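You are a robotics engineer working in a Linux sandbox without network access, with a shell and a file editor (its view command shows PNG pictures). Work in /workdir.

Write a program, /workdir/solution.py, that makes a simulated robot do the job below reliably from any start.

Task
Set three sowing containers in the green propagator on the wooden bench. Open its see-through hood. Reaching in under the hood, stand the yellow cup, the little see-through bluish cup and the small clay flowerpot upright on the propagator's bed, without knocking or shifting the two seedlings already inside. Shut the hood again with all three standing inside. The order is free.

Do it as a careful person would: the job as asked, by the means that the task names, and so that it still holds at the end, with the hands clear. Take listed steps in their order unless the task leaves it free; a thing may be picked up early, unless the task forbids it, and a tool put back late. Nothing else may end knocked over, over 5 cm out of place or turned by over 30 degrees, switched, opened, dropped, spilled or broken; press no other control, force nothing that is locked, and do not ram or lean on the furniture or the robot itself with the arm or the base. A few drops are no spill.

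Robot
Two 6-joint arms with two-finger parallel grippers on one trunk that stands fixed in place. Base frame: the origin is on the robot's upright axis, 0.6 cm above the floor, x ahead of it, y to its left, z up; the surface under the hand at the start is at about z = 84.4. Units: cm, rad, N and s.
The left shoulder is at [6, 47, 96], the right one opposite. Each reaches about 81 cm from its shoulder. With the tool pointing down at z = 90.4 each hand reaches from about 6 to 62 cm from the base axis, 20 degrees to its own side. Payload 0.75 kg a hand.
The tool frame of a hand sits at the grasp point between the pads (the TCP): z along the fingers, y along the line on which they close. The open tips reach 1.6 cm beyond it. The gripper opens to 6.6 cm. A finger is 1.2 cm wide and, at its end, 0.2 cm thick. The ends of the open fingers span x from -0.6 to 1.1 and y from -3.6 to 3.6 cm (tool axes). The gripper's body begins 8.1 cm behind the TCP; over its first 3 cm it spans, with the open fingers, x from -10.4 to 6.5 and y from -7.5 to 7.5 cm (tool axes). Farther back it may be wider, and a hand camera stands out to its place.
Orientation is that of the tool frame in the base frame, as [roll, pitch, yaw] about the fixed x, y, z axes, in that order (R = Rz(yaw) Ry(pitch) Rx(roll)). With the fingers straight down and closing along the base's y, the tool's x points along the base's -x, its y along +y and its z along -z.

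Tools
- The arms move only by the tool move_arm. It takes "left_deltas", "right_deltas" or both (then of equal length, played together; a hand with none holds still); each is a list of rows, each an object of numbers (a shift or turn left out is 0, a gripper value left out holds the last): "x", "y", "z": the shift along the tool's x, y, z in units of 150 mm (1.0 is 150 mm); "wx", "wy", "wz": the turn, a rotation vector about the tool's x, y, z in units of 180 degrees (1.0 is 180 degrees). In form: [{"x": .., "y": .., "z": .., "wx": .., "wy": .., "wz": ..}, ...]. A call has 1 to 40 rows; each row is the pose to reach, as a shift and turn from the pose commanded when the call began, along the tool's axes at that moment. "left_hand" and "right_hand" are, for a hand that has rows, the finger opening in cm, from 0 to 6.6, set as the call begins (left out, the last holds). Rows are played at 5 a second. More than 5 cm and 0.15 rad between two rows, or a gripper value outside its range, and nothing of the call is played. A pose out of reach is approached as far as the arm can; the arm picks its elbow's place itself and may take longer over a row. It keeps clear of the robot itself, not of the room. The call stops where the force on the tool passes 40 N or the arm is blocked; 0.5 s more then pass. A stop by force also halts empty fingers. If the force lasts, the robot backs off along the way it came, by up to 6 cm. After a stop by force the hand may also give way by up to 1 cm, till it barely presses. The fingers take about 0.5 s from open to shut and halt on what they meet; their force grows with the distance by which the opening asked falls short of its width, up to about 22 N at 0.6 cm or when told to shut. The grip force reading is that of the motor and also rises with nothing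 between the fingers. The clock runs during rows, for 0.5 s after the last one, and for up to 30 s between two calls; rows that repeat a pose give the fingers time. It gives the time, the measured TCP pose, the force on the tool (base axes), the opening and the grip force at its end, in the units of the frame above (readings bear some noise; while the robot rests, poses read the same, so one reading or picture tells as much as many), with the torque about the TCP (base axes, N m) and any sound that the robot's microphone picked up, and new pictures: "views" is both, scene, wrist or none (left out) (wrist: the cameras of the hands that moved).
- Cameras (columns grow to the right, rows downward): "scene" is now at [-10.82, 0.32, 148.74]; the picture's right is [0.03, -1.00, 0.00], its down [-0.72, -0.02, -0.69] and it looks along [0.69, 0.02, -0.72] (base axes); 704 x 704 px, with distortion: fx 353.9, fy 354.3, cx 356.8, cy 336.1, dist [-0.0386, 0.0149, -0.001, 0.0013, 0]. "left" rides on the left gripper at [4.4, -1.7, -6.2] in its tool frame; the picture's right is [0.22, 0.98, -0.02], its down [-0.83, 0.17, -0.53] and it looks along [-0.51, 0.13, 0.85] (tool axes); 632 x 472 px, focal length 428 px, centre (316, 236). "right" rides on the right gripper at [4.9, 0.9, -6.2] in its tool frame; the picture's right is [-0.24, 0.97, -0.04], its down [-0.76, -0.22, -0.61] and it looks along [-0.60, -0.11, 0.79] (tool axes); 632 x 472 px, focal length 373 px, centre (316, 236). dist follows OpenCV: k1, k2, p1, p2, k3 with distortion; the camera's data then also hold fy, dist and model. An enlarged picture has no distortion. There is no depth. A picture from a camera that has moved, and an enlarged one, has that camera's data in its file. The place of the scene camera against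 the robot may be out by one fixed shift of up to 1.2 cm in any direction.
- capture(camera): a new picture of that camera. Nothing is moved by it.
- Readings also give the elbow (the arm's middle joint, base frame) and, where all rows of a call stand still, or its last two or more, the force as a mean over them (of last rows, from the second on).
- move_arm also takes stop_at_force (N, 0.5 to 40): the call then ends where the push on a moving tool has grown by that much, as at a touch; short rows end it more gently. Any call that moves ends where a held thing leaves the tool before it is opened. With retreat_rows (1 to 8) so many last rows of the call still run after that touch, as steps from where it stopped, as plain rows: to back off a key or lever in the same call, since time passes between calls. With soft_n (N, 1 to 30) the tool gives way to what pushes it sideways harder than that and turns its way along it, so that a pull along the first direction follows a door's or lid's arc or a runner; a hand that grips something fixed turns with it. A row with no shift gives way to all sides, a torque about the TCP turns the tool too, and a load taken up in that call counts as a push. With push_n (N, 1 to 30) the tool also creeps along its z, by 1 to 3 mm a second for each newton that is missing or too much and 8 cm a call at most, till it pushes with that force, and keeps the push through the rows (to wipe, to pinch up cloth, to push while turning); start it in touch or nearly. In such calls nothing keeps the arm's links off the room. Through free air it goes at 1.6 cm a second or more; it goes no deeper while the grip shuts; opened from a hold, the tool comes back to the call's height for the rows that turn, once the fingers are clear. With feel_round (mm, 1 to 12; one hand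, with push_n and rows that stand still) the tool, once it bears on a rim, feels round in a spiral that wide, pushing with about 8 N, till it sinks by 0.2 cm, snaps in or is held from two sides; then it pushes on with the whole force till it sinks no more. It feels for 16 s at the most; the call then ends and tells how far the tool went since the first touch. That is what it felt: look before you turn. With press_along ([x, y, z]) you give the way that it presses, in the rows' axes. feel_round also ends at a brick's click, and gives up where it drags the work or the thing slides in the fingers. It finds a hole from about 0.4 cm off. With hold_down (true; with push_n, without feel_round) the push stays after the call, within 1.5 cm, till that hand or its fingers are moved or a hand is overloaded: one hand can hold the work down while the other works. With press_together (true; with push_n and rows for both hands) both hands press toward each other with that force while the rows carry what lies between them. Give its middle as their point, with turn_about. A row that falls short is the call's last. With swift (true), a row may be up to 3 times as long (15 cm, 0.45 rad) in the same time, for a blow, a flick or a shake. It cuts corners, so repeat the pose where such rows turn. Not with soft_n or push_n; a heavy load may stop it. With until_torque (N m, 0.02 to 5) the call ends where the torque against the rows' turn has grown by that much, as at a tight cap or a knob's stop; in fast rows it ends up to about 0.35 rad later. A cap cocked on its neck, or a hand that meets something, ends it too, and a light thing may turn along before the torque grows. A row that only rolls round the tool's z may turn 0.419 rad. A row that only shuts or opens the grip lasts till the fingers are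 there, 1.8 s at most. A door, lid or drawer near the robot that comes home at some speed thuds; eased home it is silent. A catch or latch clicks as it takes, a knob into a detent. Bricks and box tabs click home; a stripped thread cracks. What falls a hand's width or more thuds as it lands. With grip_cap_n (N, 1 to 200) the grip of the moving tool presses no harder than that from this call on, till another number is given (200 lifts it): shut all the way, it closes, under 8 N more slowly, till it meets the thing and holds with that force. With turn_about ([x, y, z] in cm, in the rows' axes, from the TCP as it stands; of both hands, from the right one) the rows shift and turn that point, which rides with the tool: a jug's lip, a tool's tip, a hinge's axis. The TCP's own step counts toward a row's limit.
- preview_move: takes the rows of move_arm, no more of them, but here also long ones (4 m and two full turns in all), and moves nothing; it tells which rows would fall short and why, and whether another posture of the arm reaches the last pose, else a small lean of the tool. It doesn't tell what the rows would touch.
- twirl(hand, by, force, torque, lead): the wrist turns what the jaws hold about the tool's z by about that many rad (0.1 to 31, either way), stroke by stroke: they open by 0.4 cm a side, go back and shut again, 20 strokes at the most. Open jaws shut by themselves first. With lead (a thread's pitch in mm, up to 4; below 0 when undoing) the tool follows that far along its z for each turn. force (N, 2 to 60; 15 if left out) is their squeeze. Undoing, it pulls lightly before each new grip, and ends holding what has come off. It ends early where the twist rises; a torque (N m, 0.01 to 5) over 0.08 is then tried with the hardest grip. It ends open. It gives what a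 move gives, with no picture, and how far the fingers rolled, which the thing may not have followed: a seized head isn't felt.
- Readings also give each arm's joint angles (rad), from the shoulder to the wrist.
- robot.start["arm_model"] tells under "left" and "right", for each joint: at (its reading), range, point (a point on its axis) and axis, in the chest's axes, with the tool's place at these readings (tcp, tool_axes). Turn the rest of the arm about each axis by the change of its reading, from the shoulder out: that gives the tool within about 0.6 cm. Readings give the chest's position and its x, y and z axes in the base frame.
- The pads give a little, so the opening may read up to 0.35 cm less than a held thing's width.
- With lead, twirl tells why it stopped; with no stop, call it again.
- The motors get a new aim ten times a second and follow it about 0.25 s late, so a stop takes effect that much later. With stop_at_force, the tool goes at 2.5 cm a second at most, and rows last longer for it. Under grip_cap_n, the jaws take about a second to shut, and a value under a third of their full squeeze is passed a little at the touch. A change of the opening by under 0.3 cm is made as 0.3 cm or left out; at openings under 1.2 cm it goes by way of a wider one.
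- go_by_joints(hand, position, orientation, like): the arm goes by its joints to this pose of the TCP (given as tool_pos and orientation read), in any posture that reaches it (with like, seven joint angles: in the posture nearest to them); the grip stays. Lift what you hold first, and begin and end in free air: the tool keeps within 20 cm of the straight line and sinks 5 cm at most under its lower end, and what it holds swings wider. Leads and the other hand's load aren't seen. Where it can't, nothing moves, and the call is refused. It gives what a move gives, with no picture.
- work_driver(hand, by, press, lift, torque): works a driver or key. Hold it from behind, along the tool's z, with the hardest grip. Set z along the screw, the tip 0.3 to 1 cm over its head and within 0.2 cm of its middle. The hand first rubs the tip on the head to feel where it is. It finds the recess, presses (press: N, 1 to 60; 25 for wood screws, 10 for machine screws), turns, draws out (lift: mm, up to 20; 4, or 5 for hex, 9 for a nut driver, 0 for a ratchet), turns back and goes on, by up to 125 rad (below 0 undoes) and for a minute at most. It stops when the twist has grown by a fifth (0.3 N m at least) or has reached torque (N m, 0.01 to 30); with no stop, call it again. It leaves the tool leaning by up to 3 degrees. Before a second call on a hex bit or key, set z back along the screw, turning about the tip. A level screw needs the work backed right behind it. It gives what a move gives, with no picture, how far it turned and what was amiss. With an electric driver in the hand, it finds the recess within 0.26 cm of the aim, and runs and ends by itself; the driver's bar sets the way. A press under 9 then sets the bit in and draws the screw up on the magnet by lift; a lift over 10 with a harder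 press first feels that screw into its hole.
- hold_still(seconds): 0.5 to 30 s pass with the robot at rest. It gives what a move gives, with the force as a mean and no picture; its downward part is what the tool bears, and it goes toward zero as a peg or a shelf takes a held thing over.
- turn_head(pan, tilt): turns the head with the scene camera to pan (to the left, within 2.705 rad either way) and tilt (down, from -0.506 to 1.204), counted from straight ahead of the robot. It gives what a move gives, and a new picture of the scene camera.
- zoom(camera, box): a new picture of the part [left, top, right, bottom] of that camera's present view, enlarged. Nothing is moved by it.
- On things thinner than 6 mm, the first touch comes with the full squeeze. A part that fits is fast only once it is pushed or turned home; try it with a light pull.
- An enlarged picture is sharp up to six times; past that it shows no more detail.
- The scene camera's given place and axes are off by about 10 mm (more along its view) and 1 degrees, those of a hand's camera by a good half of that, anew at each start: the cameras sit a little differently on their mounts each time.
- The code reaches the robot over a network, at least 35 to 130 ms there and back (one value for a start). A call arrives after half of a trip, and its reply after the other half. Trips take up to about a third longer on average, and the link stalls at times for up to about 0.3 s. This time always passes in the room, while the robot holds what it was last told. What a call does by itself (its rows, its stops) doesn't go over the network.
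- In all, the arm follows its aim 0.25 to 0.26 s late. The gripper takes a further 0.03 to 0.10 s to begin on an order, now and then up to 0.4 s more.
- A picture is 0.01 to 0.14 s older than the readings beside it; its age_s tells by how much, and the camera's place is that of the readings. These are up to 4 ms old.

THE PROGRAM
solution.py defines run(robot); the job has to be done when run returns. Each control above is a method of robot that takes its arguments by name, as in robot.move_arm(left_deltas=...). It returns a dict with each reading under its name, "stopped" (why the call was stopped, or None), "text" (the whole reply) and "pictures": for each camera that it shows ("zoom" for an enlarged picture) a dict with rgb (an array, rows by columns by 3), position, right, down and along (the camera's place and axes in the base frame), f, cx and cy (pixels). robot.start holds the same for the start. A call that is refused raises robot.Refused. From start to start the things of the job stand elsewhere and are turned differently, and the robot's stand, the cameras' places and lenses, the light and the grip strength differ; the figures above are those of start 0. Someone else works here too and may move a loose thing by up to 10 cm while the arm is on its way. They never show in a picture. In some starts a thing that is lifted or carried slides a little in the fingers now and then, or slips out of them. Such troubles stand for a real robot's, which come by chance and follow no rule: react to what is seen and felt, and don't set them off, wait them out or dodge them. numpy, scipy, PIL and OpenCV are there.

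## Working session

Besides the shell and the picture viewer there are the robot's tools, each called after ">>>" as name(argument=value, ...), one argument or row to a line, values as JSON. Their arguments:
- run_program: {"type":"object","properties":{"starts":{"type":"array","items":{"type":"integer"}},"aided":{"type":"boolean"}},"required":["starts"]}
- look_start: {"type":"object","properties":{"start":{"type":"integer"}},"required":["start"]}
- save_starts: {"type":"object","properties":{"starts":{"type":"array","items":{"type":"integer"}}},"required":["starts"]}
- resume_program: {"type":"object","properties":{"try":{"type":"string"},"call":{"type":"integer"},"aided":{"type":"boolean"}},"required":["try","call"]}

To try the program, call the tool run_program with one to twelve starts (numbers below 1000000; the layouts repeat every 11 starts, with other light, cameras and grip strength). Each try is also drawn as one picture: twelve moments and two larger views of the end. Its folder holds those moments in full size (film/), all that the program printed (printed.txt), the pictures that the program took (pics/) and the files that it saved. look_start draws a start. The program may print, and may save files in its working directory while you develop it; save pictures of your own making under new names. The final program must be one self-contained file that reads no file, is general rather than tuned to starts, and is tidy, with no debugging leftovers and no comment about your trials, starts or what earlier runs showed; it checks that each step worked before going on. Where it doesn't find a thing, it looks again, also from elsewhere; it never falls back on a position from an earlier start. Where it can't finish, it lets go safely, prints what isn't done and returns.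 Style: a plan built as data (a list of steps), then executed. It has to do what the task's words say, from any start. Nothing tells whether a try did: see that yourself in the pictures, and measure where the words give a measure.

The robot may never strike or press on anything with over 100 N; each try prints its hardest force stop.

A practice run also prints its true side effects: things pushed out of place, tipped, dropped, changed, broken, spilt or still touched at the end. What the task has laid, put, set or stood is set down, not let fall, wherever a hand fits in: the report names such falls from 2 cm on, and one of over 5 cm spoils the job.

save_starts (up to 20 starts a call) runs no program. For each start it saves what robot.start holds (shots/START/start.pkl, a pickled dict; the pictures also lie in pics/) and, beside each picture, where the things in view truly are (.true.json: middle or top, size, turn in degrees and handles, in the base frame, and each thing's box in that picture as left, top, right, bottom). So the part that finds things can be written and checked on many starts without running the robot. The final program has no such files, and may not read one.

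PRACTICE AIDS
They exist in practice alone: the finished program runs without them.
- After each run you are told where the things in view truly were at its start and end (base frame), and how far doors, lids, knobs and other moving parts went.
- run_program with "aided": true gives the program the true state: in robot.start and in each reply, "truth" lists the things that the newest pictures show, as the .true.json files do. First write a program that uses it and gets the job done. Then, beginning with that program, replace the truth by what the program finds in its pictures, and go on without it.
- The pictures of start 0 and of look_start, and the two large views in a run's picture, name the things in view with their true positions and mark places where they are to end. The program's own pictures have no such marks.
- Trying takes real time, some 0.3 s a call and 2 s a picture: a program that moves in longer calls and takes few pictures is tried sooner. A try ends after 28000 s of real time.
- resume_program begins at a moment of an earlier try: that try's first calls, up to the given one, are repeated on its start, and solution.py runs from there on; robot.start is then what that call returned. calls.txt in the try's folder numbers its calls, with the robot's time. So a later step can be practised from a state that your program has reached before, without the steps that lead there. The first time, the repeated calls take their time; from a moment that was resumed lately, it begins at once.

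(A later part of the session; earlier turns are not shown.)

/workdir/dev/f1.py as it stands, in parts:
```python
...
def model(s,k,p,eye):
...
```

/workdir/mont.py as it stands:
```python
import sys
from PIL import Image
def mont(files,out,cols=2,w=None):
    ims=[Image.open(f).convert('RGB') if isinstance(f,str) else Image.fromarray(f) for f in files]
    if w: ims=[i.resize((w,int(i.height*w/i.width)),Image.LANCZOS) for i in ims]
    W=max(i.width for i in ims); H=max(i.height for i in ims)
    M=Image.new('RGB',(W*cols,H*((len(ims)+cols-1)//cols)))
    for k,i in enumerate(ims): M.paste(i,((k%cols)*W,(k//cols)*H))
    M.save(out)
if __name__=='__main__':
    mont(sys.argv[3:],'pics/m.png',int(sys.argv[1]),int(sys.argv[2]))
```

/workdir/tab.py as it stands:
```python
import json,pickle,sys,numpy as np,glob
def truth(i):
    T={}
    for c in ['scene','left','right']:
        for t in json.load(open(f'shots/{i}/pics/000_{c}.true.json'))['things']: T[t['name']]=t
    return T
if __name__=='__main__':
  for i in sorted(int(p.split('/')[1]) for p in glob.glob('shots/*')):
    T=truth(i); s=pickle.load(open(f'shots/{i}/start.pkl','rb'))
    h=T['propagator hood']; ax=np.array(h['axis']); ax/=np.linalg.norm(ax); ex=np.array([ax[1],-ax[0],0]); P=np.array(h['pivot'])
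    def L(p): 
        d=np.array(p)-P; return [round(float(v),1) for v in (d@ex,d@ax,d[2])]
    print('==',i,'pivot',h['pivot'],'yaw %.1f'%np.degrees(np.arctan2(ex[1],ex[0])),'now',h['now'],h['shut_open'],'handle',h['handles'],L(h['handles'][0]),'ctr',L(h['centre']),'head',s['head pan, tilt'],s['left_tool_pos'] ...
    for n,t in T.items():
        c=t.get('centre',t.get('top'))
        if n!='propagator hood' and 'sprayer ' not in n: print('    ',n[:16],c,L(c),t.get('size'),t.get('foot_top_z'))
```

View /workdir/pics/m.png

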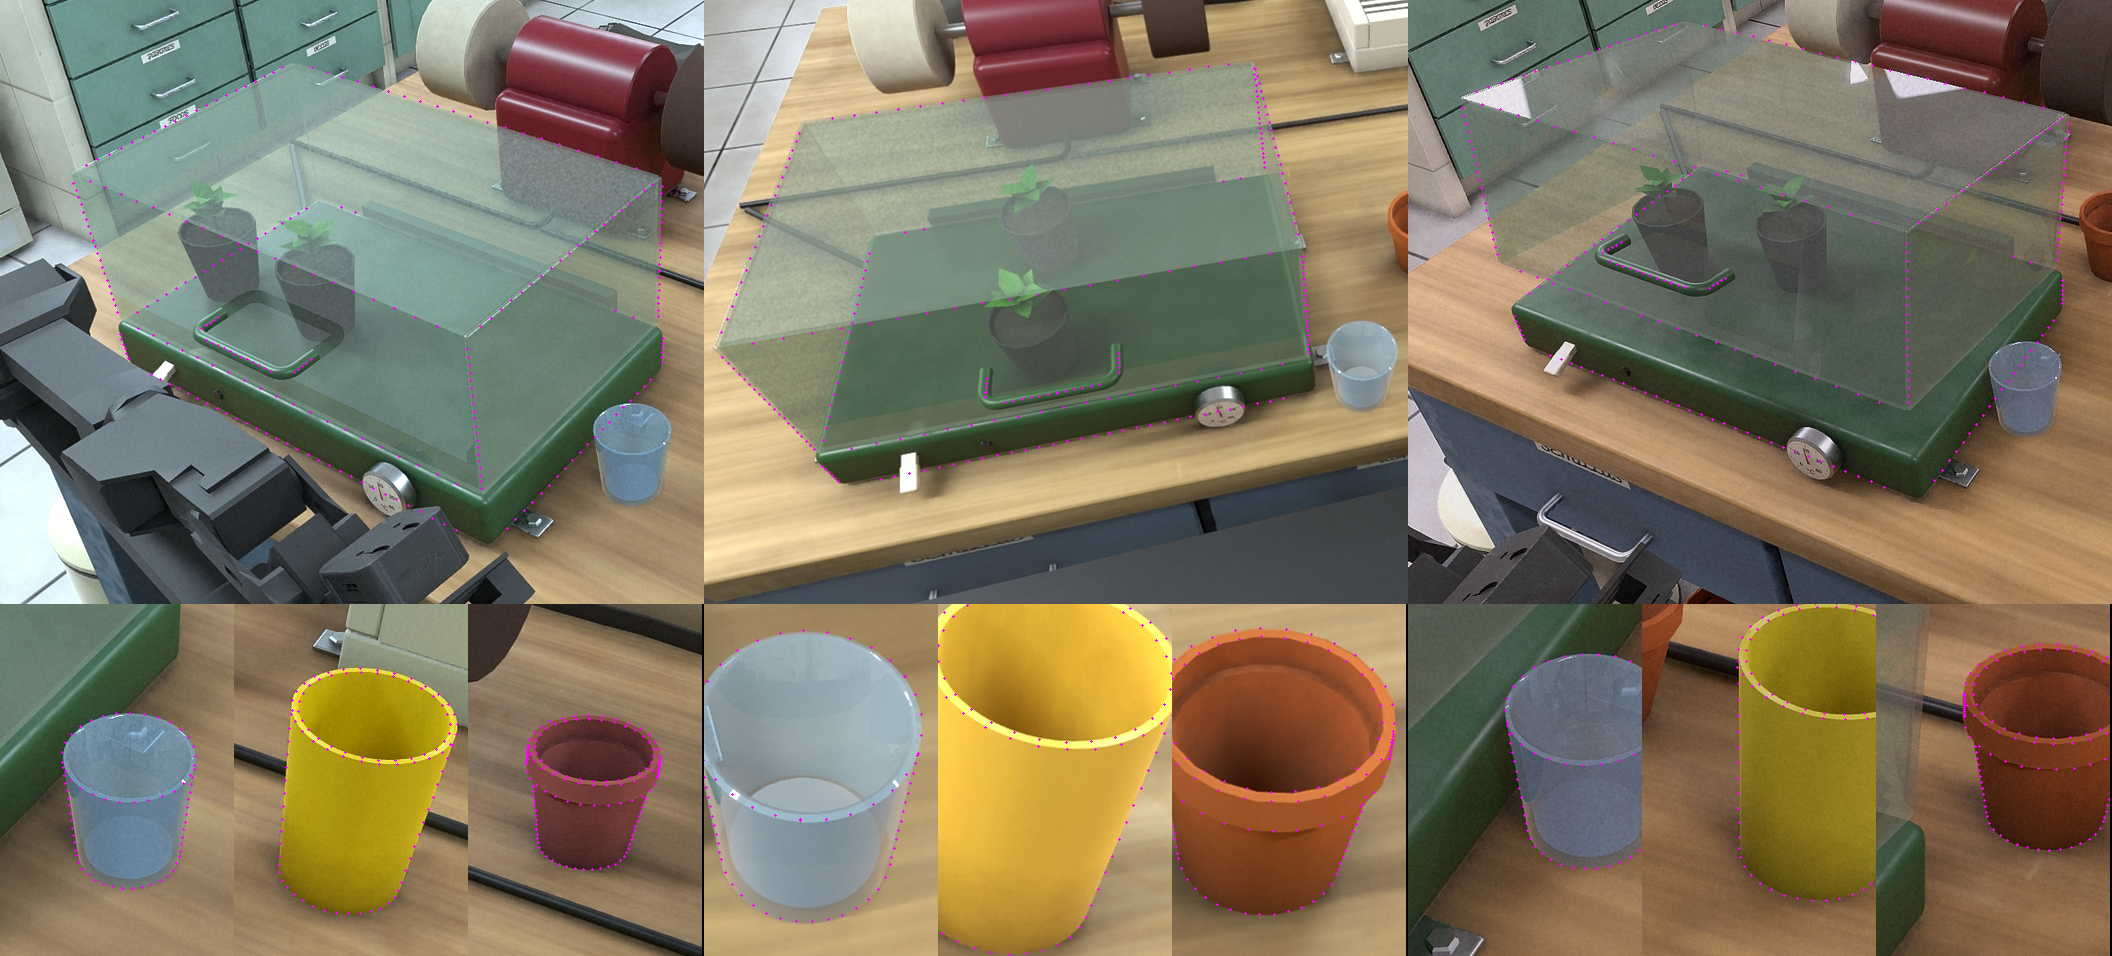

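```bash
mkdir -p /workdir/src && cd /workdir
cat > src/a_geometry.py <<'E'
import itertools
from dataclasses import dataclass, field, replace

import cv2
import numpy as np
from scipy import ndimage
from scipy.spatial.transform import Rotation

# --------------------------------------------------------------------------------------
# Frames (4 x 4 matrices, singly or in stacks; cm and rad)
# --------------------------------------------------------------------------------------

X, Y, Z = 0, 1, 2


def turn(axis, angle):
    """The frame turned about one of its axes."""
    angle = np.asarray(angle, float)
    frame = np.tile(np.eye(4), angle.shape + (1, 1))
    i, j = (axis + 1) % 3, (axis + 2) % 3
    frame[..., i, i] = frame[..., j, j] = np.cos(angle)
    frame[..., j, i] = np.sin(angle)
    frame[..., i, j] = -frame[..., j, i]
    return frame


def shift(x=0.0, y=0.0, z=0.0):
    """The frame shifted along its axes."""
    offset = np.stack(np.broadcast_arrays(x, y, z), -1)
    frame = np.tile(np.eye(4), offset.shape[:-1] + (1, 1))
    frame[..., :3, 3] = offset
    return frame


def frame_of(motion):
    """The frame for six numbers: a shift and a rotation vector."""
    motion = np.array(motion, float)
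    frame = shift(motion[..., 0], motion[..., 1], motion[..., 2])
    frame[..., :3, :3] = Rotation.from_rotvec(motion[..., 3:6]).as_matrix()
    return frame


def motion_of(frame):
    """The shift and rotation vector of a frame."""
    rotation = Rotation.from_matrix(frame[..., :3, :3]).as_rotvec()
    return np.concatenate([frame[..., :3, 3], rotation], -1)


def inverse(frame):
    return np.linalg.inv(frame)


def place(frame, points):
    """Points given in a frame, in the frame's parent."""
    return np.asarray(points, float) @ frame[:3, :3].T + frame[:3, 3]


def local(frame, points):
    """Points given in a frame's parent, in the frame."""
    return (np.asarray(points, float) - frame[:3, 3]) @ frame[:3, :3]


def length(vectors):
    return np.sqrt(np.einsum("...i,...i", vectors, vectors))


def unit(vectors):
    return vectors / np.maximum(length(vectors), 1e-9)[..., None]


def wrap(angle):
    return (angle + np.pi) % (2 * np.pi) - np.pi


def slopes(function, x, step=1e-4):
    """The function's value at x, and its derivatives along a new last axis."""
    value = function(x)
    return value, np.stack([(function(x + d) - value) / step for d in step * np.eye(len(x))], -1)


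def box_distance(points, low, high):
    beyond = np.maximum(np.asarray(low) - points, points - np.asarray(high))
    return length(np.maximum(beyond, 0)) + np.minimum(beyond.max(-1), 0)


def rod_distance(points, start, end):
    along = end - start
    share = np.clip(((points - start) * along).sum(-1) / (along * along).sum(-1), 0, 1)
    return length(points - start - share[..., None] * along)


# --------------------------------------------------------------------------------------
# The arms' kinematics and shape
# --------------------------------------------------------------------------------------

SIDES = {"left": 1, "right": -1}
UPPER_ARM, FOREARM, HAND, ELBOW_BEND = 30.585, 30.0, 19.98, 0.196
JOINT_RANGE = np.array([[-2.2, 2.2], [-1.65, 1.1], [0.42, 2.95],
                        [-2.85, 2.85], [-1.7, 2.05], [-2.88, 2.88]])
WRIST_TO_TOOL = shift(x=HAND) @ turn(Y, np.pi / 2)

# Balls (x, y, z, radius) that cover one finger, from its pad outward, and the gripper's body.
FINGER_BALLS = np.array([(0.25, 0.1, 1.2, 0.5)] + [
    (0.15 + side * x, y, z, radius) for side in (1, -1) for x, y, z, radius in
    [(0.6, 0.3, 0.0, 0.55), (1.15, 0.6, -1.5, 0.75), (1.65, 0.9, -3.2, 1.0),
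     (1.7, 1.0, -5.0, 1.2)]])
BODY_BALLS = np.array(
    [(x, y, -7.9, 1.75) for x in (-0.9, 0.9) for y in (-6.4, -3.8, -1.3, 1.3, 3.8, 6.4)]
    + [(-2.8, 0, -8.7, 1.6), (-1.6, 0, -10.8, 3.0), (-5.5, 0, -11.7, 2.0), (-9, 1, -11, 2.6),
       (-9, -1, -11, 2.6), (0, 0, -14.5, 3.3), (0, 0, -17.5, 3.4)])


def links(shoulder, q):
    """The elbow's place, the wrist's place and the tool's frame at joint angles q."""
    q = np.moveaxis(np.asarray(q, float), -1, 0)
    elbow = shift(*shoulder) @ turn(Z, q[0]) @ turn(Y, q[1] + ELBOW_BEND) @ shift(z=UPPER_ARM)
    wrist = elbow @ turn(Y, q[2] - ELBOW_BEND - np.pi / 2) @ shift(x=FOREARM)
    tool = wrist @ turn(X, q[3]) @ turn(Y, q[4]) @ turn(X, q[5]) @ WRIST_TO_TOOL
    return elbow[..., :3, 3], wrist[..., :3, 3], tool


def joints_for(shoulder, tool, bend):
    """Joint angles for a tool frame with the wrist bent one way (1 or -1); NaN if none."""
    wrist = tool @ inverse(WRIST_TO_TOOL)
    x, y, z = np.moveaxis(wrist[..., :3, 3] - shoulder, -1, 0)
    span = x * x + y * y + z * z
    with np.errstate(invalid="ignore"):
        lift = np.arccos((UPPER_ARM ** 2 + span - FOREARM ** 2) / (2 * UPPER_ARM * np.sqrt(span)))
        fold = np.arccos((span - UPPER_ARM ** 2 - FOREARM ** 2) / (2 * UPPER_ARM * FOREARM))
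        q = [np.arctan2(y, x), np.arctan2(np.hypot(x, y), z) - lift - ELBOW_BEND, fold + ELBOW_BEND]
        rest = turn(Y, np.pi / 2 - q[1] - q[2]) @ turn(Z, -q[0]) @ wrist
        q += [np.arctan2(bend * rest[..., 1, 0], -bend * rest[..., 2, 0]),
              bend * np.arccos(np.clip(rest[..., 0, 0], -1, 1)),
              np.arctan2(bend * rest[..., 0, 1], bend * rest[..., 0, 2])]
    return np.stack(q, -1)


def in_range(q):
    return ((q >= JOINT_RANGE[:, 0]) & (q <= JOINT_RANGE[:, 1])).all(-1)


def loads(q):
    """Roughly the torque (N m) that the arm's own weight puts on each joint."""
    q = np.asarray(q, float)
    elbow, wrist, tool = links(np.zeros(3), q)
    hand = tool[..., :3, 3] - 10.5 * tool[..., :3, Z] - 1.5 * tool[..., :3, X]
    forearm = 0.4 * elbow + 0.6 * wrist
    across = turn(Z, q[..., 0])[..., :3, Y]
    along = unit(wrist - elbow)
    wrist_axis = np.cos(q[..., 3:4]) * across + np.sin(q[..., 3:4]) * np.cross(along, across)

    def about(axis, *weighted_levers):
        return (np.cross(sum(weighted_levers), [0, 0, -0.0981]) * axis).sum(-1)

    return np.stack([0 * q[..., 0],
                     about(across, 0.55 * elbow, 0.75 * forearm, 0.75 * hand),
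                     about(across, 0.75 * (forearm - elbow), 0.75 * (hand - elbow)),
                     about(along, 0.75 * (hand - wrist)),
                     about(wrist_axis, 0.75 * (hand - wrist)),
                     about(tool[..., :3, Z], 0.75 * (hand - wrist))], -1)


E
cat > dev/x_common.py <<'E'
import pickle, time
np.set_printoptions(suppress=True,linewidth=200,precision=2)
def truth_frame(h):
    d=np.array(h['pivot'])-h['handles'][0]; return shift(*h['pivot'])@turn(Z,np.arctan2(d[1],d[0]))@shift(-12.8,0,-6)
class XArm:
    def __init__(s,robot,side):
        s.robot,s.side=robot,side; s.r=robot.start; s.sh=np.array([6,47.*SIDES[side],96.01]); s.sg=np.array([-SIDES[side],1,1,-SIDES[side],1,-SIDES[side]])
        s.cmd=s.read(); p=robot.start['pictures'][side]; C=np.eye(4); C[:3]=np.c_[p['right'],p['down'],p['along'],p['position']]
        s.mount=frame_of(motion_of(inverse(s.cmd)@C)); s.log=[]
    def read(s):
        F=shift(*s.r[s.side+'_tool_pos']); F[:3,:3]=Rotation.from_euler('xyz',s.r[s.side+'_orientation']).as_matrix(); return F
    @property
    def q(s): return np.delete(s.r[s.side+'_joint angles'],2)*s.sg
    def balls(s,q,w):
        e,wr,T=links(s.sh,q); f=FINGER_BALLS+[0,w/2,0,0]
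        B=np.vstack([f,f*[1,-1,1,1],[[*place(s.mount,[0,0,-1.2]),1.6]],BODY_BALLS])
        P=np.einsum('kij,nj->kni',T[:,:3,:3],B[:,:3])+T[:,None,:3,3]
        t=np.linspace(0,1,7)[None,:,None]
        return np.concatenate([P,wr[:,None]+(e-wr)[:,None]*t,(e[:,None]+(s.sh-e)[:,None]*t)[:,1:]],1),np.r_[B[:,3],[4]*13],e,wr
    def send(s,F,w=None,**kw):
        for i in range(0,len(F),40):
            part=F[i:i+40]; m=motion_of(inverse(s.cmd)@part)/[15,15,15,np.pi,np.pi,np.pi]
            a={s.side+'_deltas':[dict(zip(('x','y','z','wx','wy','wz'),map(float,r))) for r in m]}
            if w is not None: a[s.side+'_hand']=w
            s.r=s.robot.move_arm(**a,**kw); s.cmd=part[-1]
            s.log.append((part,s.q,s.r['stopped']))
            if s.r['stopped']: print('STOP',s.r['stopped']); s.cmd=s.read(); break
    def jump(s,q):
        T=links(s.sh,q)[2]
        s.r=s.robot.go_by_joints(hand=s.side,position=T[:3,3].tolist(),orientation=Rotation.from_matrix(T[:3,:3]).as_euler('xyz').tolist(),like=np.insert(q*s.sg,2,0).tolist()); s.cmd=T
        s.log.append((q,s.q,s.r['stopped']))
        if s.r['stopped']: print('STOP',s.r['stopped']); s.cmd=s.read()
def xclear(arm,q,T,w=6.6,skip=()):
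    P,R,e,wr=arm.balls(q,w); F=truth_frame(T['propagator hood']); L=local(F,P)
    H=local(shift(12.8,0,6)@turn(Y,np.radians(T['propagator hood']['now']))@shift(-12.8,0,-6),L)
    d=[L[...,2],box_distance(L,[-15,-21,0],[13,21,5]),box_distance(H,[-16,-21,5],[13,21,20]),box_distance(L,[22,-200,0],[80,50,22]),box_distance(L,[-15,-200,0],[80,-65,31])]
    for n in ('dosing cup','yellow drinking cup','small clay flowerpot'):
        if n in skip: continue
        c=np.array(T[n]['centre']); h=np.array(T[n]['size'])/2; d.append(box_distance(P,c-h,c+h))
    n=len(R)-15
    own=np.minimum(rod_distance(P[:,:n],arm.sh-[0,0,12],arm.sh)-8,rod_distance(P[:,:n],arm.sh,e[:,None])-3)-R[:n]
    own=np.minimum(own,rod_distance(P[:,:n],e[:,None],wr[:,None])+1-R[:n])
    return np.where(in_range(q),np.minimum((np.min(d,0)-R).min(1),own.min(1)),-9)
def dense(a,b,step): return np.linspace(a,b,int(np.abs(b-a).max()/step)+2)
def xroute(a,b,clear,rng,m=3.0):
    m=min(m,clear(a[None])[0]-.3,clear(b[None])[0]-.3)
    ok=lambda p,q:clear(dense(p,q,.04)).min()>m
    if ok(a,b): return [b]
    A,B=[],[]
    for i in range(300):
        v=a+(b-a)*rng.random()+rng.normal(size=6)*[.3,.4,.5,.3,.4,.3]
        if clear(v[None])[0]<m: continue
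        fa,fb=ok(a,v),ok(v,b)
        if fa and fb: return [v,b]
        if fa: A.append(v)
        if fb: B.append(v)
    for u in A[:15]:
        for v in B[:15]:
            if ok(u,v): return [u,v,b]
def vproject(c,P):
    d=np.asarray(P,float)-c['position']; z=d@c['along']; return np.array([c['cx']+c['f']*(d@c['right'])/z,c['cy']+c['f']*(d@c['down'])/z])
def zoom_at(robot,cam,P,radius):
    u=vproject(cam,P); h=max(58,radius*cam['f']/((np.array(P)-cam['position'])@cam['along'])); u=np.clip(u,h,704-h)
    return robot.zoom(camera='scene',box=[int(u[0]-h),int(u[1]-h),int(u[0]+h),int(u[1]+h)])
E
cat > dev/e3.py <<'E'
def run(robot):
    T={t['name']:t for t in robot.start['truth']}; F=truth_frame(T['propagator hood'])
    rng=np.random.default_rng(1); out=[]
    a=XArm(robot,'left'); clear=lambda q:xclear(a,q,T)
    while len(out)<40:
        tgt=place(F,[rng.uniform(-14,-5),rng.uniform(-12,12),6]); az=rng.uniform(-1.6,1.2); el=rng.uniform(.5,1.4); d=rng.uniform(30,45)
        C=shift(*tgt)@turn(Z,az)@turn(Y,el)@shift(x=-d)@turn(Y,np.pi/2)@turn(Z,rng.uniform(-np.pi,np.pi))@turn(X,-0.2)
        q=joints_for(a.sh,C@inverse(a.mount),rng.choice([1,1,-1]))
        if not in_range(q) or abs(q[4])<.3 or clear(q[None])[0]<4: continue
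        way=xroute(a.q,q,clear,rng)
        if way is None: continue
        try:
            for v in way: q0=a.q; a.jump(v)
        except robot.Refused as e: print('refused',e,q); continue
        out.append(dict(q0=q0,qc=q,q=a.q,read=a.read(),pic=robot.capture(camera='left')['pictures']['left'],t=a.r['time']))
    pickle.dump(dict(T=T,obs=out,mount=a.mount,log=a.log),open('out.pkl','wb'))
E
cat src/a_geometry.py dev/x_common.py dev/e3.py > solution.py
```

```text
(no output)
```

>>> run_program(
  starts=[6,8,9],
  aided=true,
)

```text
start 6: the program ran to its end; ended at 153 s after 86 calls; force stops 0; side effects: none; picture: runs/005_start6/film.png
truly, at the start (base frame, cm): propagator hood middle [56.7, 35.2, 101.5], turned to 5.8 degrees (shut 0.0, open 48.0); dosing cup middle [38.3, 6.0, 88.1], turned 40.0 degrees; propagator bed top [55.9, 35.3, 90.2], turned -95.0 degrees; yellow drinking cup middle [35.5, -20.5, 90.0], turned 129.0 degrees; small clay flowerpot middle [63.1, -14.6, 88.5], turned 84.0 degrees; basil seedling middle [52.4, 43.2, 93.6], turned 148.0 degrees; mint seedling middle [61.7, 30.4, 93.6], turned -148.0 degrees; sprayer vent button middle [43.9, -49.8, 106.9], slid to -0.0 (shut 0.0, open 0.5); sprayer plunger middle [49.0, -50.2, 112.3], slid to -0.0 (shut 0.0, open 10.0); sprayer thumb button middle [48.1, -59.2, 109.0], slid to -0.0 (shut 0.0, open 0.5); pressure sprayer middle [48.1, -51.2, 97.0], turned -95.0 degrees; propagator switch middle [42.5, 50.6, 87.6], turned to -0.0 degrees (shut 0.0, open 40.0); bean seed tub middle [41.5, -75.9, 90.3], turned -95.0 degrees
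truly, at the end (base frame, cm): propagator hood middle [56.7, 35.2, 101.5], turned to 5.8 degrees (shut 0.0, open 48.0); dosing cup middle [38.3, 6.0, 88.1], turned 40.0 degrees; propagator bed top [55.9, 35.3, 90.2], turned -95.0 degrees; yellow drinking cup middle [35.5, -20.5, 90.0], turned 129.0 degrees; small clay flowerpot middle [63.1, -14.6, 88.5], turned 84.0 degrees; basil seedling middle [52.4, 43.2, 93.6], turned 148.0 degrees; mint seedling middle [61.7, 30.4, 93.6], turned -148.0 degrees; sprayer vent button middle [43.9, -49.8, 106.9], slid to -0.0 (shut 0.0, open 0.5); sprayer plunger middle [49.0, -50.2, 112.3], slid to -0.0 (shut 0.0, open 10.0); sprayer thumb button middle [48.1, -59.2, 109.0], slid to -0.0 (shut 0.0, open 0.5); pressure sprayer middle [48.1, -51.2, 97.0], turned -95.0 degrees; propagator switch middle [42.5, 50.6, 87.6], turned to -0.0 degrees (shut 0.0, open 40.0); bean seed tub middle [41.5, -75.9, 90.3], turned -95.0 degrees
truly, parts that move: propagator hood turns from 0 (shut) to 48 (open) degrees: 5.8 at the start, 5.8 to 5.8 on the way, 5.8 at the end; sprayer vent button slides from 0 (shut) to 5 (open) mm: -0 at the start, -0 to -0 on the way, -0 at the end; sprayer plunger slides from 0 (shut) to 100 (open) mm: -0 at the start, -0 to -0 on the way, -0 at the end; sprayer thumb button slides from 0 (shut) to 5 (open) mm: -0 at the start, -0 to -0 on the way, -0 at the end; propagator switch turns from 0 (shut) to 40 (open) degrees: -0 at the start, -0 to -0 on the way, -0 at the end; label drawer slides from 0 (shut) to 288 (open) mm: 0 at the start, 0 to 0 on the way, 0 at the end; seed drawer slides from 0 (shut) to 288 (open) mm: 0 at the start, 0 to 0 on the way, 0 at the end

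start 8: the program ran to its end; ended at 153 s after 91 calls; force stops 0; side effects: none; picture: runs/005_start8/film.png
truly, at the start (base frame, cm): propagator hood middle [52.2, 21.2, 101.1], turned to 9.4 degrees (shut 0.0, open 48.0); dosing cup middle [43.0, -7.2, 87.1], turned -173.0 degrees; yellow drinking cup middle [35.0, -19.3, 89.1], turned 151.0 degrees; small clay flowerpot middle [55.3, -15.7, 87.3], turned -31.0 degrees; basil seedling middle [44.7, 28.4, 92.3], turned -143.0 degrees; mint seedling middle [58.0, 16.4, 92.3], turned -35.0 degrees; sprayer vent button middle [42.4, -54.4, 105.7], slid to -0.0 (shut 0.0, open 0.5); sprayer plunger middle [47.5, -54.7, 111.1], slid to -0.0 (shut 0.0, open 10.0); pressure sprayer middle [46.7, -55.6, 95.8], turned -93.0 degrees; propagator switch middle [36.8, 36.1, 86.4], turned to -0.0 degrees (shut 0.0, open 40.0)
truly, at the end (base frame, cm): propagator hood middle [52.2, 21.2, 101.1], turned to 9.4 degrees (shut 0.0, open 48.0); dosing cup middle [43.0, -7.2, 87.1], turned -173.0 degrees; propagator bed top [50.8, 21.3, 89.0], turned -93.0 degrees; yellow drinking cup middle [35.0, -19.3, 89.1], turned 151.0 degrees; small clay flowerpot middle [55.3, -15.7, 87.3], turned -31.0 degrees; basil seedling middle [44.7, 28.4, 92.3], turned -143.0 degrees; mint seedling middle [58.0, 16.4, 92.3], turned -35.0 degrees; sprayer vent button middle [42.4, -54.4, 105.7], slid to -0.0 (shut 0.0, open 0.5); sprayer plunger middle [47.5, -54.7, 111.1], slid to -0.0 (shut 0.0, open 10.0); pressure sprayer middle [46.7, -55.6, 95.8], turned -93.0 degrees; propagator switch middle [36.8, 36.1, 86.4], turned to -0.0 degrees (shut 0.0, open 40.0)
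truly, parts that move: propagator hood turns from 0 (shut) to 48 (open) degrees: 9.4 at the start, 9.4 to 9.4 on the way, 9.4 at the end; sprayer vent button slides from 0 (shut) to 5 (open) mm: -0 at the start, -0 to -0 on the way, -0 at the end; sprayer plunger slides from 0 (shut) to 100 (open) mm: -0 at the start, -0 to -0 on the way, -0 at the end; propagator switch turns from 0 (shut) to 40 (open) degrees: -0 at the start, -0 to -0 on the way, -0 at the end; seed drawer slides from 0 (shut) to 288 (open) mm: 0 at the start, 0 to 0 on the way, 0 at the end; label drawer slides from 0 (shut) to 288 (open) mm: 0 at the start, 0 to 0 on the way, 0 at the end; sprayer thumb button slides from 0 (shut) to 5 (open) mm: -0 at the start, -0 to -0 on the way, -0 at the end

start 9: the program ran to its end; ended at 153 s after 94 calls; force stops 0; side effects: none; picture: runs/005_start9/film.png
truly, at the start (base frame, cm): propagator hood middle [51.7, 51.2, 102.3], turned to 6.8 degrees (shut 0.0, open 48.0); dosing cup middle [56.1, 25.4, 88.6], turned -24.0 degrees; propagator bed top [50.7, 51.1, 90.8], turned -86.0 degrees; yellow drinking cup middle [60.8, -6.9, 90.4], turned 19.0 degrees; small clay flowerpot middle [67.1, 16.7, 89.0], turned -45.0 degrees; basil seedling middle [44.5, 66.4, 94.0], turned 78.0 degrees; mint seedling middle [57.7, 61.8, 94.0], turned -26.0 degrees; propagator switch middle [35.1, 64.2, 88.1], turned to -0.0 degrees (shut 0.0, open 40.0); sprayer vent button middle [61.3, -28.4, 107.5], slid to -0.0 (shut 0.0, open 0.5); bean seed tub middle [53.9, -60.9, 90.8], turned -86.0 degrees; sprayer thumb button middle [66.9, -37.0, 109.5], slid to -0.0 (shut 0.0, open 0.5); sprayer plunger middle [66.3, -28.0, 112.9], slid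 to -0.0 (shut 0.0, open 10.0)
truly, at the end (base frame, cm): propagator hood middle [51.7, 51.2, 102.3], turned to 6.8 degrees (shut 0.0, open 48.0); dosing cup middle [56.1, 25.4, 88.6], turned -24.0 degrees; propagator bed top [50.7, 51.1, 90.8], turned -86.0 degrees; yellow drinking cup middle [60.8, -6.9, 90.4], turned 19.0 degrees; small clay flowerpot middle [67.1, 16.7, 89.0], turned -45.0 degrees; basil seedling middle [44.5, 66.4, 94.0], turned 78.0 degrees; mint seedling middle [57.7, 61.8, 94.0], turned -26.0 degrees; propagator switch middle [35.1, 64.2, 88.1], turned to -0.0 degrees (shut 0.0, open 40.0); sprayer vent button middle [61.3, -28.4, 107.5], slid to -0.0 (shut 0.0, open 0.5); bean seed tub middle [53.9, -60.9, 90.8], turned -86.0 degrees; sprayer thumb button middle [66.9, -37.0, 109.5], slid to -0.0 (shut 0.0, open 0.5); sprayer plunger middle [66.3, -28.0, 112.9], slid to -0.0 (shut 0.0, open 10.0)
truly, parts that move: propagator hood turns from 0 (shut) to 48 (open) degrees: 6.8 at the start, 6.8 to 6.8 on the way, 6.8 at the end; propagator switch turns from 0 (shut) to 40 (open) degrees: -0 at the start, -0 to -0 on the way, -0 at the end; sprayer vent button slides from 0 (shut) to 5 (open) mm: -0 at the start, -0 to -0 on the way, -0 at the end; sprayer thumb button slides from 0 (shut) to 5 (open) mm: -0 at the start, -0 to -0 on the way, -0 at the end; sprayer plunger slides from 0 (shut) to 100 (open) mm: -0 at the start, -0 to -0 on the way, -0 at the end; label drawer slides from 0 (shut) to 288 (open) mm: 0 at the start, 0 to 0 on the way, 0 at the end; seed drawer slides from 0 (shut) to 288 (open) mm: 0 at the start, 0 to 0 on the way, 0 at the end
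refused it found no way there; nothing moved [0.13 0.08 0.77 0.03 2.05 2.49]
refused it found no way there; nothing moved [ 1.03 -0.39  1.87 -0.87  2.   -0.17]
```

```bash
cd /workdir && cat > src/b_vision.py <<'E'
# --------------------------------------------------------------------------------------
# Pictures, and the fitting of outlines to them
# --------------------------------------------------------------------------------------

DIRECTIONS = 8


def camera_frame(picture):
    """A picture's camera as a frame: x to the right, y down, z along its view."""
    frame = np.eye(4)
    frame[:3] = np.transpose([picture[key] for key in ("right", "down", "along", "position")])
    return frame_of(motion_of(frame))


class View:
    """A picture together with the frame in which its camera is believed to be."""

    def __init__(self, picture, frame):
        self.frame = frame
        self.focal = np.array([picture["f"], picture.get("fy", picture["f"])])
        self.centre = np.array([picture["cx"], picture["cy"]])
        self.distortion = picture.get("dist")
        self.size = np.array(picture["rgb"].shape[1::-1])
        self.rgb = cv2.GaussianBlur(np.asarray(picture["rgb"], np.float32), (0, 0), 1.1)
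        red, green, blue = np.moveaxis(np.log(self.rgb + 25), -1, 0)
        self.tone = np.dstack([(red + green + blue) / 4, 1.6 * (red - green),
                               0.5 * (red + green) - blue])
        self.hidden = np.zeros(self.rgb.shape[:2], np.uint8)
        self._edge_distances = None

    @property
    def eye(self):
        return self.frame[:3, 3]

    def pixels(self, points, frame=None):
        """Where points show; those behind the camera fall far outside the picture."""
        seen = local(self.frame if frame is None else frame, points)
        flat = seen[..., :2] / np.maximum(seen[..., 2:], 1e-3)
        if self.distortion is not None:
            k1, k2, p1, p2, k3 = self.distortion
            x, y = np.moveaxis(np.clip(flat, -2, 2), -1, 0)
            r = x * x + y * y
            bulge = k1 * r + k2 * r * r + k3 * r ** 3
            flat = flat + (r < 3.5)[..., None] * np.stack(
                [x * bulge + 2 * p1 * x * y + p2 * (r + 2 * x * x),
                 y * bulge + p1 * (r + 2 * y * y) + 2 * p2 * x * y], -1)
        return self.centre + self.focal * flat

    def at(self, image, pixels):
        """An image's values at the nearest pixels."""
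        index = np.clip(np.rint(pixels), 0, self.size - 1).astype(int)
        return image[index[..., 1], index[..., 0]]

    def shows(self, pixels):
        inside = ((pixels >= 3) & (pixels < self.size - 3)).all(-1)
        return inside & (self.at(self.hidden, pixels) == 0)

    def hide_balls(self, centres, radii):
        """Leaves out of all fits what these balls cover."""
        depths = local(self.frame, centres)[:, Z]
        for pixel, depth, radius in zip(self.pixels(centres), depths, radii):
            if depth > radius and np.abs(pixel).max() < 3000:
                size = int(self.focal[0] * radius / depth) + 3
                cv2.circle(self.hidden, (int(pixel[0]), int(pixel[1])), size, 1, -1)

    def edge_distances(self):
        """For each direction of edges, every pixel's distance from the nearest such edge."""
        if self._edge_distances is None:
            smooth = cv2.GaussianBlur(self.tone, (0, 0), 1.0)
            dx, dy = (cv2.Sobel(smooth, cv2.CV_32F, i, 1 - i) / 8 for i in (1, 0))
            xx, xy, yy = (dx * dx).sum(-1), (dx * dy).sum(-1), (dy * dy).sum(-1)
            strength, angle = np.sqrt(xx + yy), 0.5 * np.arctan2(2 * xy, xx - yy)
            floor = 1e4 * max(0.008, 2.2 * np.median(strength))
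            edges = cv2.Canny(np.int16(1e4 * strength * np.cos(angle)),
                              np.int16(1e4 * strength * np.sin(angle)),
                              floor, 1.7 * floor, L2gradient=True) > 0
            self._edge_distances = np.stack([
                cv2.distanceTransform(
                    np.uint8(~(edges & (np.abs(wrap(2 * (angle - direction))) < 0.7))),
                    cv2.DIST_L2, 3)
                for direction in np.arange(DIRECTIONS) * np.pi / DIRECTIONS])
        return self._edge_distances

    def nearest_edges(self, pixels, normals, reach):
        """How far along each normal the best edge lies, and how clear it is (0 to 1)."""
        offsets = np.arange(-reach - 1.5, reach + 1.6, 0.5)
        grid = pixels[:, None] + normals[:, None] * offsets[:, None]
        sideways = normals[:, None, ::-1] * [1, -1]
        profile = np.mean([cv2.remap(self.tone, np.float32(grid + k * sideways), None,
                                     cv2.INTER_LINEAR, borderMode=cv2.BORDER_REPLICATE)
                           for k in (-3, -1.5, 0, 1.5, 3)], 0)
        step = length(profile[:, 4:] - profile[:, :-4])
        peaks = step[:, 1:-1] * (step[:, 1:-1] >= np.maximum(step[:, 2:], step[:, :-2]))
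        clear = peaks ** 2 / (peaks ** 2 + 0.03 ** 2)
        offsets = offsets[3:-3]
        best = np.argmax(np.sqrt(peaks) * clear * np.exp(-0.5 * (offsets / reach) ** 2), 1)
        return offsets[best], clear[np.arange(len(best)), best]


# An outline is an array of rows: a point, the edge's direction there, and a weight that
# is 0 where the edge doesn't show.

def straight_edge(start, end, count, weight=1.0):
    start, end = np.array(start, float), np.array(end, float)
    rows = np.empty((count, 7))
    rows[:, :3] = start + (end - start) * ((np.arange(count) + 0.5) / count)[:, None]
    rows[:, 3:6], rows[:, 6] = unit(end - start), weight
    return rows


def round_edge(radius, height, angles, weight=1.0):
    cos, sin = np.cos(angles), np.sin(angles)
    return np.stack(np.broadcast_arrays(radius * cos, radius * sin, height, -sin, cos, 0.0,
                                        weight), -1)


def rod_edges(start, end, radius, eye, count, outward=np.zeros(3)):
    """Both flanks of a rod; with outward, only those that face outward along each axis."""
    start, end = np.array(start, float), np.array(end, float)
    flank = radius * unit(np.cross(end - start, eye - start))
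    return [straight_edge(start + n, end + n, count, (n * outward > -1e-9).all())
            for n in (flank, -flank)]


def carried(frame, outline):
    """An outline given in a frame, in the frame's parent."""
    return np.c_[place(frame, outline[:, :3]), outline[:, 3:6] @ frame[:3, :3].T, outline[:, 6]]


@dataclass
class Fit:
    values: np.ndarray
    information: np.ndarray  # what the picture alone tells about the values
    support: float           # the share of the visible outline that lies on edges
    visible: float           # the share of the outline that is in the picture


def fit_outline(view, model, spread, search=True):
    """Finds the values for which model(values), an outline and a camera frame, fits a view.

    The values are expected near 0, with the given standard deviations.
    """
    spread = np.array(spread, float)

    def pixels(u):
        outline, frame = model(u * spread)
        return view.pixels(outline[:, :3], frame)

    def linearised(u):
        outline, frame = model(u * spread)
        here, slope = slopes(pixels, u)
        along = unit(view.pixels(outline[:, :3] + 0.01 * outline[:, 3:6], frame) - here)
        seen = (outline[:, 6] > 0) & view.shows(here)
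        share = outline[seen, 6].sum() / outline[:, 6].sum()
        return here[seen], slope[seen], along[seen, ::-1] * [1, -1], outline[seen, 6], share

    def refined(u):
        for reach in (8, 5, 3, 2, 2):
            here, slope, normals, weights, share = linearised(u)
            if len(here) < 12:
                return Fit(u * spread, np.zeros((len(u), len(u))), 0.0, share)
            offsets, clear = view.nearest_edges(here, normals, reach)
            across, step = np.einsum("ni,nik->nk", normals, slope), 0 * u
            for _ in range(4):
                trust = weights * clear / (1 + ((offsets - across @ step) / (0.3 * reach)) ** 2)
                information = 0.5 * across.T @ (across * trust[:, None])
                step = np.linalg.solve(information + np.eye(len(u)),
                                       0.5 * across.T @ (trust * offsets) - u)
            u = u + step
        support = np.average(clear * np.exp(-(offsets - across @ step) ** 2 / 3), weights=weights)
        return Fit(u * spread, information / np.outer(spread, spread), support, share)

    def searched(u, blurs, random):
        """An annealed random search on the distances to edges."""
        here, slope, normals, weights, _ = linearised(u)
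        if len(here) < 12:
            return u
        angles = np.arctan2(normals[:, 1], normals[:, 0])
        directions = np.rint(angles * DIRECTIONS / np.pi).astype(int) % DIRECTIONS
        motion = np.einsum("nik,nil->kl", slope, slope) / len(here)
        best = u[None]
        for scatter, blur in zip(blurs, blurs[1:]):
            root = np.linalg.cholesky(inverse(np.eye(len(u)) + motion / scatter ** 2))
            trials = best[random.integers(len(best), size=2000)]
            trials = np.vstack([best, trials + random.normal(size=trials.shape) @ root.T])
            moved = here + np.tensordot(trials - u, slope, (1, 2))
            index = np.clip(moved + 0.5, 0, view.size - 1).astype(int)
            gaps = view.edge_distances()[directions, index[..., 1], index[..., 0]]
            cost = np.minimum(gaps / (2 * blur), 1) @ weights / weights.sum()
            best = trials[np.argsort(cost + 0.003 * (trials ** 2).sum(1))[:40]]
        return best[0]

    starts = [np.zeros(len(spread))]
    if search:
        random = np.random.default_rng(0)
        for blurs in ((1e3, 16, 11, 8), (1e3, 8, 8, 6), (1e3, 5, 5, 4)):
            starts.append(searched(searched(starts[0], blurs, random), (6, 4, 3, 2), random))
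    return max(map(refined, starts),
               key=lambda fit: fit.support - 0.003 * ((fit.values / spread) ** 2).sum())


E
cat > src/c_things.py <<'E'
# --------------------------------------------------------------------------------------
# The things of the job
# --------------------------------------------------------------------------------------

# The propagator's frame lies on the bench under the bed's middle, x toward the hinge.
BASE_HALF, BASE_ROUNDING, BED_HEIGHT = np.array([13.1, 21.0]), 0.9, 5.0
BED_HALF = np.array([11.0, 19.0])
HOOD_LOW, HOOD_HIGH = np.array([-12.55, -20.4, 5.25]), np.array([12.55, 20.4, 20.0])
HINGE, HANDLE = np.array([12.8, 0.0, 6.0]), np.array([-15.7, 0.0, 12.0])
HANDLE_HALF, HANDLE_RADIUS = 5.0, 0.5
HOOD_OPEN = np.radians(48)


def box_edges(low, high):
    """The twelve edges of a box, each as its two ends."""
    corners = np.array(list(itertools.product(*zip(low, high))))
    return [(a, b) for a, b in itertools.combinations(corners, 2) if (a != b).sum() == 1]


@dataclass
class Propagator:
    frame: np.ndarray
    angle: float

    @property
    def hood(self):
        return self.frame @ shift(*HINGE) @ turn(Y, self.angle) @ shift(*-HINGE)

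    def base_outline(self, eye):
        eye, rows = local(self.frame, eye), []
        high = np.r_[BASE_HALF, BED_HEIGHT] - BASE_ROUNDING
        low = np.r_[-high[:2], BASE_ROUNDING]
        for a, b in box_edges(low, high):
            rows += rod_edges(a, b, BASE_ROUNDING, eye, 4 + int(length(b - a) / 2),
                              a + b - low - high)
        return carried(self.frame, np.vstack(rows))

    def hood_outline(self, eye):
        eye = local(self.hood, eye)
        rows = [straight_edge(a, b, int(length(b - a) / 2), 0.5)
                for a, b in box_edges(HOOD_LOW, HOOD_HIGH)]
        bar = np.array([0, HANDLE_HALF - 1, 0])
        rows += rod_edges(HANDLE - bar, HANDLE + bar, HANDLE_RADIUS, eye, 10)
        for y in (HANDLE_HALF, -HANDLE_HALF):
            rows += rod_edges(HANDLE + [1, y, 0], HANDLE + [2.8, y, 0], HANDLE_RADIUS, eye, 4)
        return carried(self.hood, np.vstack(rows))

    def outline(self, eye):
        return np.vstack([self.base_outline(eye), self.hood_outline(eye)])


E
cat > dev/load.py <<'E'
import sys,glob,os
sys.path.insert(0,'/workdir')
for _f in sorted(glob.glob('/workdir/src/*.py'))+['/workdir/dev/x_common.py']:
    exec(compile(open(_f).read(),_f,'exec'))
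from mont import mont
def draw(view,outline,frame=None,im=None,col=(255,0,255),text=None):
    im=view.rgb.astype(np.uint8).copy() if im is None else im
    u=view.pixels(outline[:,:3],frame)
    for p in u[(outline[:,6]>0)&view.shows(u)]: cv2.circle(im,(int(round(p[0])),int(round(p[1]))),2,col,-1)
    if text: cv2.putText(im,text,(5,25),0,.8,(255,255,255),2)
    return im
E
cat > dev/f2.py <<'E'
from load import *
ims=[]
for s in (6,8,9):
    D=pickle.load(open(f'runs/005_start{s}/out.pkl','rb')); h=D['T']['propagator hood']
    P=Propagator(truth_frame(h),np.radians(h['now'])); t=time.time()
    for i,o in enumerate(D['obs']):
        v=View(o['pic'],camera_frame(o['pic'])); f=FINGER_BALLS+[0,3.3,0,0]; f=np.vstack([f,f*[1,-1,1,1]])
        v.hide_balls(place(o['read'],f[:,:3]),f[:,3]*1.3)
        O=P.outline(v.eye)
        fit=fit_outline(v,lambda x:(O,v.frame@frame_of(x)),[.7]*3+[.05]*3)
        v.frame=v.frame@frame_of(fit.values); O=P.outline(v.eye)
        fit=fit_outline(v,lambda x:(O,v.frame@frame_of(x)),[.7]*3+[.05]*3,False)
        o['true']=v.frame@frame_of(fit.values); o['fit']=(fit.support,fit.visible,fit.information); del o['pic']
        if i<4: ims.append(draw(v,O,o['true'],text='%.2f'%fit.support))
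        if i<12:
            E=o['true']@inverse(D['mount']); print(s,i,'%.2f %.2f'%(fit.support,fit.visible),o['q'],E[:3,3]-o['read'][:3,3],np.degrees(motion_of(E@inverse(o['read']))[3:]),np.degrees(motion_of(inverse(o['read'])@E)[3:]))
    print(time.time()-t)
    pickle.dump(D,open(f'dev/cal{s}.pkl','wb'))
mont(ims,'pics/m.png',4,474)
E
python3 dev/f2.py
```

```text
6 0 0.72 0.44 [-0.14 -0.19  1.41 -0.24  1.48 -2.76] [ 0.05 -0.2   1.03] [-1.87  0.26  2.1 ] [-0.52  0.87 -2.64]
6 1 0.73 0.59 [-1.28  0.19  1.71  1.05  1.68  2.55] [-0.41 -0.86 -0.08] [-3.05 -0.03  1.02] [-1.65 -0.11 -2.75]
6 2 0.66 0.73 [-1.4   0.09  1.74  0.83  1.91  0.02] [-0.78  0.23  0.43] [-2.86 -0.03  1.18] [ 1.61 -1.17 -2.37]
6 3 0.67 0.73 [-1.11 -0.36  1.66  0.33  1.58 -1.49] [-1.2  -0.13  0.33] [-2.35  0.69  1.75] [ 1.09  1.08 -2.59]
6 4 0.72 0.41 [ 0.16 -0.23  1.51  2.8  -1.65  2.1 ] [-1.13 -0.18  1.23] [-2.01  1.79  1.89] [-0.38  1.75 -2.76]
6 5 0.72 0.82 [ 0.31 -0.58  2.   -0.8   1.52 -0.64] [-0.79  0.1   0.81] [-1.51  0.81  2.3 ] [ 1.09 -0.31 -2.64]
6 6 0.61 0.52 [ 0.54 -0.73  2.27 -0.77  1.   -2.5 ] [-0.36  0.11  1.46] [-1.5  -0.26  2.32] [ 0.73  1.   -2.48]
6 7 0.63 0.70 [ 0.81 -0.43  1.99  2.53 -1.62 -0.92] [-0.46  0.55  0.35] [-1.8   1.35  1.44] [ 0.57 -0.91 -2.45]
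6 8 0.66 0.52 [ 0.18  0.21  0.99 -0.59  1.91 -1.43] [-0.34 -0.22  0.9 ] [-0.68  0.53  2.47] [ 0.92  0.36 -2.43]
6 9 0.72 0.58 [-1.45  0.22  1.77  1.14  1.75  1.23] [-0.68 -0.11  0.65] [-3.38  0.42  0.56] [-0.66 -1.85 -2.84]
6 10 0.61 0.49 [-0.89  0.01  1.37  0.78  1.73  2.12] [ 0.13 -0.42  0.61] [-1.72  1.88  0.42] [-0.87 -2.41 -0.37]
6 11 0.68 0.41 [ 0.07 -0.4   1.8  -0.63  1.27 -2.3 ] [-0.03  0.08  1.14] [-1.87  1.08  2.13] [-0.04  0.7  -2.95]
10.176567554473877
8 0 0.63 0.62 [-1.79 -0.35  2.58  1.42  1.49  1.07] [ 0.91  1.4  -0.58] [-2.95  2.06  4.44] [ 3.57 -2.03 -3.97]
8 1 0.76 0.55 [-1.47  0.61  1.15  1.13  1.84  2.75] [ 0.27  0.84 -0.58] [-2.23  0.56  4.53] [-1.19 -3.73 -3.23]
8 2 0.69 0.85 [ 1.08 -0.68  2.19  2.46 -1.67 -0.14] [1.38 0.72 0.51] [-2.68 -0.82  3.18] [-2.23  0.23 -3.6 ]
8 3 0.70 0.67 [ 0.5  -0.1   1.81  2.06 -1.65  1.71] [1.31 0.7  0.57] [-2.43  1.96  4.27] [ 2.5   1.77 -4.31]
8 4 0.73 0.78 [-1.8  -0.18  1.8   0.51  1.81 -1.33] [-0.07  1.13  0.01] [-1.09  1.66  3.71] [ 0.1   2.5  -3.39]
8 5 0.84 0.38 [-1.34 -0.21  1.79  0.78  1.34  2.3 ] [ 0.23  0.77 -0.5 ] [-1.63  3.84  4.72] [-0.03 -4.2  -4.69]
8 6 0.76 0.62 [-1.07  0.19  1.28  0.28  1.83 -0.34] [-0.17  0.67  0.  ] [-1.98  2.03  3.82] [ 3.    1.44 -3.4 ]
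8 7 0.72 0.52 [-0.16 -0.68  2.2   2.47 -0.99  1.66] [0.81 0.27 0.88] [-4.49  1.13  4.34] [ 2.67  1.37 -5.6 ]
8 8 0.56 0.57 [ 0.23  0.01  1.41 -0.41  1.97  0.8 ] [0.16 0.05 0.41] [-3.08  1.74  2.51] [ 3.14 -1.7  -2.47]
8 9 0.71 0.76 [-1.46 -0.57  2.22  0.74  1.71  0.27] [-0.16  1.06 -0.42] [-2.63  2.68  3.95] [ 3.88 -0.23 -3.82]
8 10 0.70 0.49 [ 0.34 -0.55  2.21 -0.96  1.49 -0.57] [0.21 0.41 0.82] [-4.52  1.98  2.26] [ 2.75  2.21 -4.13]
8 11 0.80 0.56 [-0.85 -0.3   1.68  0.15  1.54  0.62] [-0.12  0.47 -0.09] [-2.8   3.78  3.18] [ 3.73 -1.48 -4.02]
11.94023847579956
9 0 0.69 0.39 [ 0.38 -0.29  1.47 -0.4   1.62 -2.36] [ 0.2  -0.43 -0.64] [ 0.03  3.6  -1.18] [-2.03 -3.2   0.15]
9 1 0.70 0.59 [-1.35 -0.27  2.27  1.08  1.71  2.39] [1.   0.34 0.67] [ 2.46 -1.54  1.8 ] [ 3.04 -1.47  0.48]
9 2 0.64 0.51 [ 0.66 -0.06  1.13 -0.54  2.02 -0.97] [0.51 0.07 1.33] [-1.76  5.01 -1.68] [-4.72  2.85 -0.83]
9 3 0.68 0.75 [-1.25 -0.41  1.59  0.55  1.83 -2.28] [ 1.29  0.66 -0.83] [4.12 1.46 1.9 ] [-3.   -3.65  0.56]
9 4 0.68 0.65 [ 1.47 -0.19  1.72 -1.04  1.99 -1.36] [ 0.34 -1.06  0.63] [-1.43  1.54 -3.25] [-3.83 -0.51 -0.25]
9 5 0.64 0.66 [ 0.6  -1.    2.27  2.48 -1.36  2.32] [1.66 0.29 0.24] [ 1.94 -1.8   1.55] [ 1.48 -2.58  0.75]
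9 6 0.57 0.50 [-0.67 -0.44  1.75  0.79  1.64  2.26] [0.07 0.56 0.18] [1.62 0.9  1.78] [ 2.51 -0.57  0.06]
9 7 0.66 0.41 [ 0.69 -0.38  1.73 -0.79  1.63 -1.91] [ 0.51 -0.78 -0.29] [-0.86  3.79 -2.31] [-3.69 -2.53 -0.67]
9 8 0.60 0.70 [ 1.52 -0.97  2.37 -0.72  1.8   1.18] [ 0.38 -0.88 -0.76] [-2.12  0.6  -2.13] [2.75 1.34 0.18]
9 9 0.69 0.60 [ 1.38  0.23  1.76 -1.02  2.01 -0.25] [-0.08 -0.79  0.83] [-1.42  0.06 -3.44] [-2.13  3.05 -0.08]
9 10 0.65 0.52 [-0.94 -0.63  2.53 -2.07 -1.53 -2.63] [ 1.72 -1.09  0.24] [-0.2  -1.28 -3.28] [-3.09 -1.59  0.63]
9 11 0.64 0.61 [ 0.04 -0.59  1.95 -0.28  1.45 -0.84] [-0.2  -0.17 -0.61] [ 1.51  3.28 -1.05] [-3.47  1.33  0.6 ]
10.40268325805664
```

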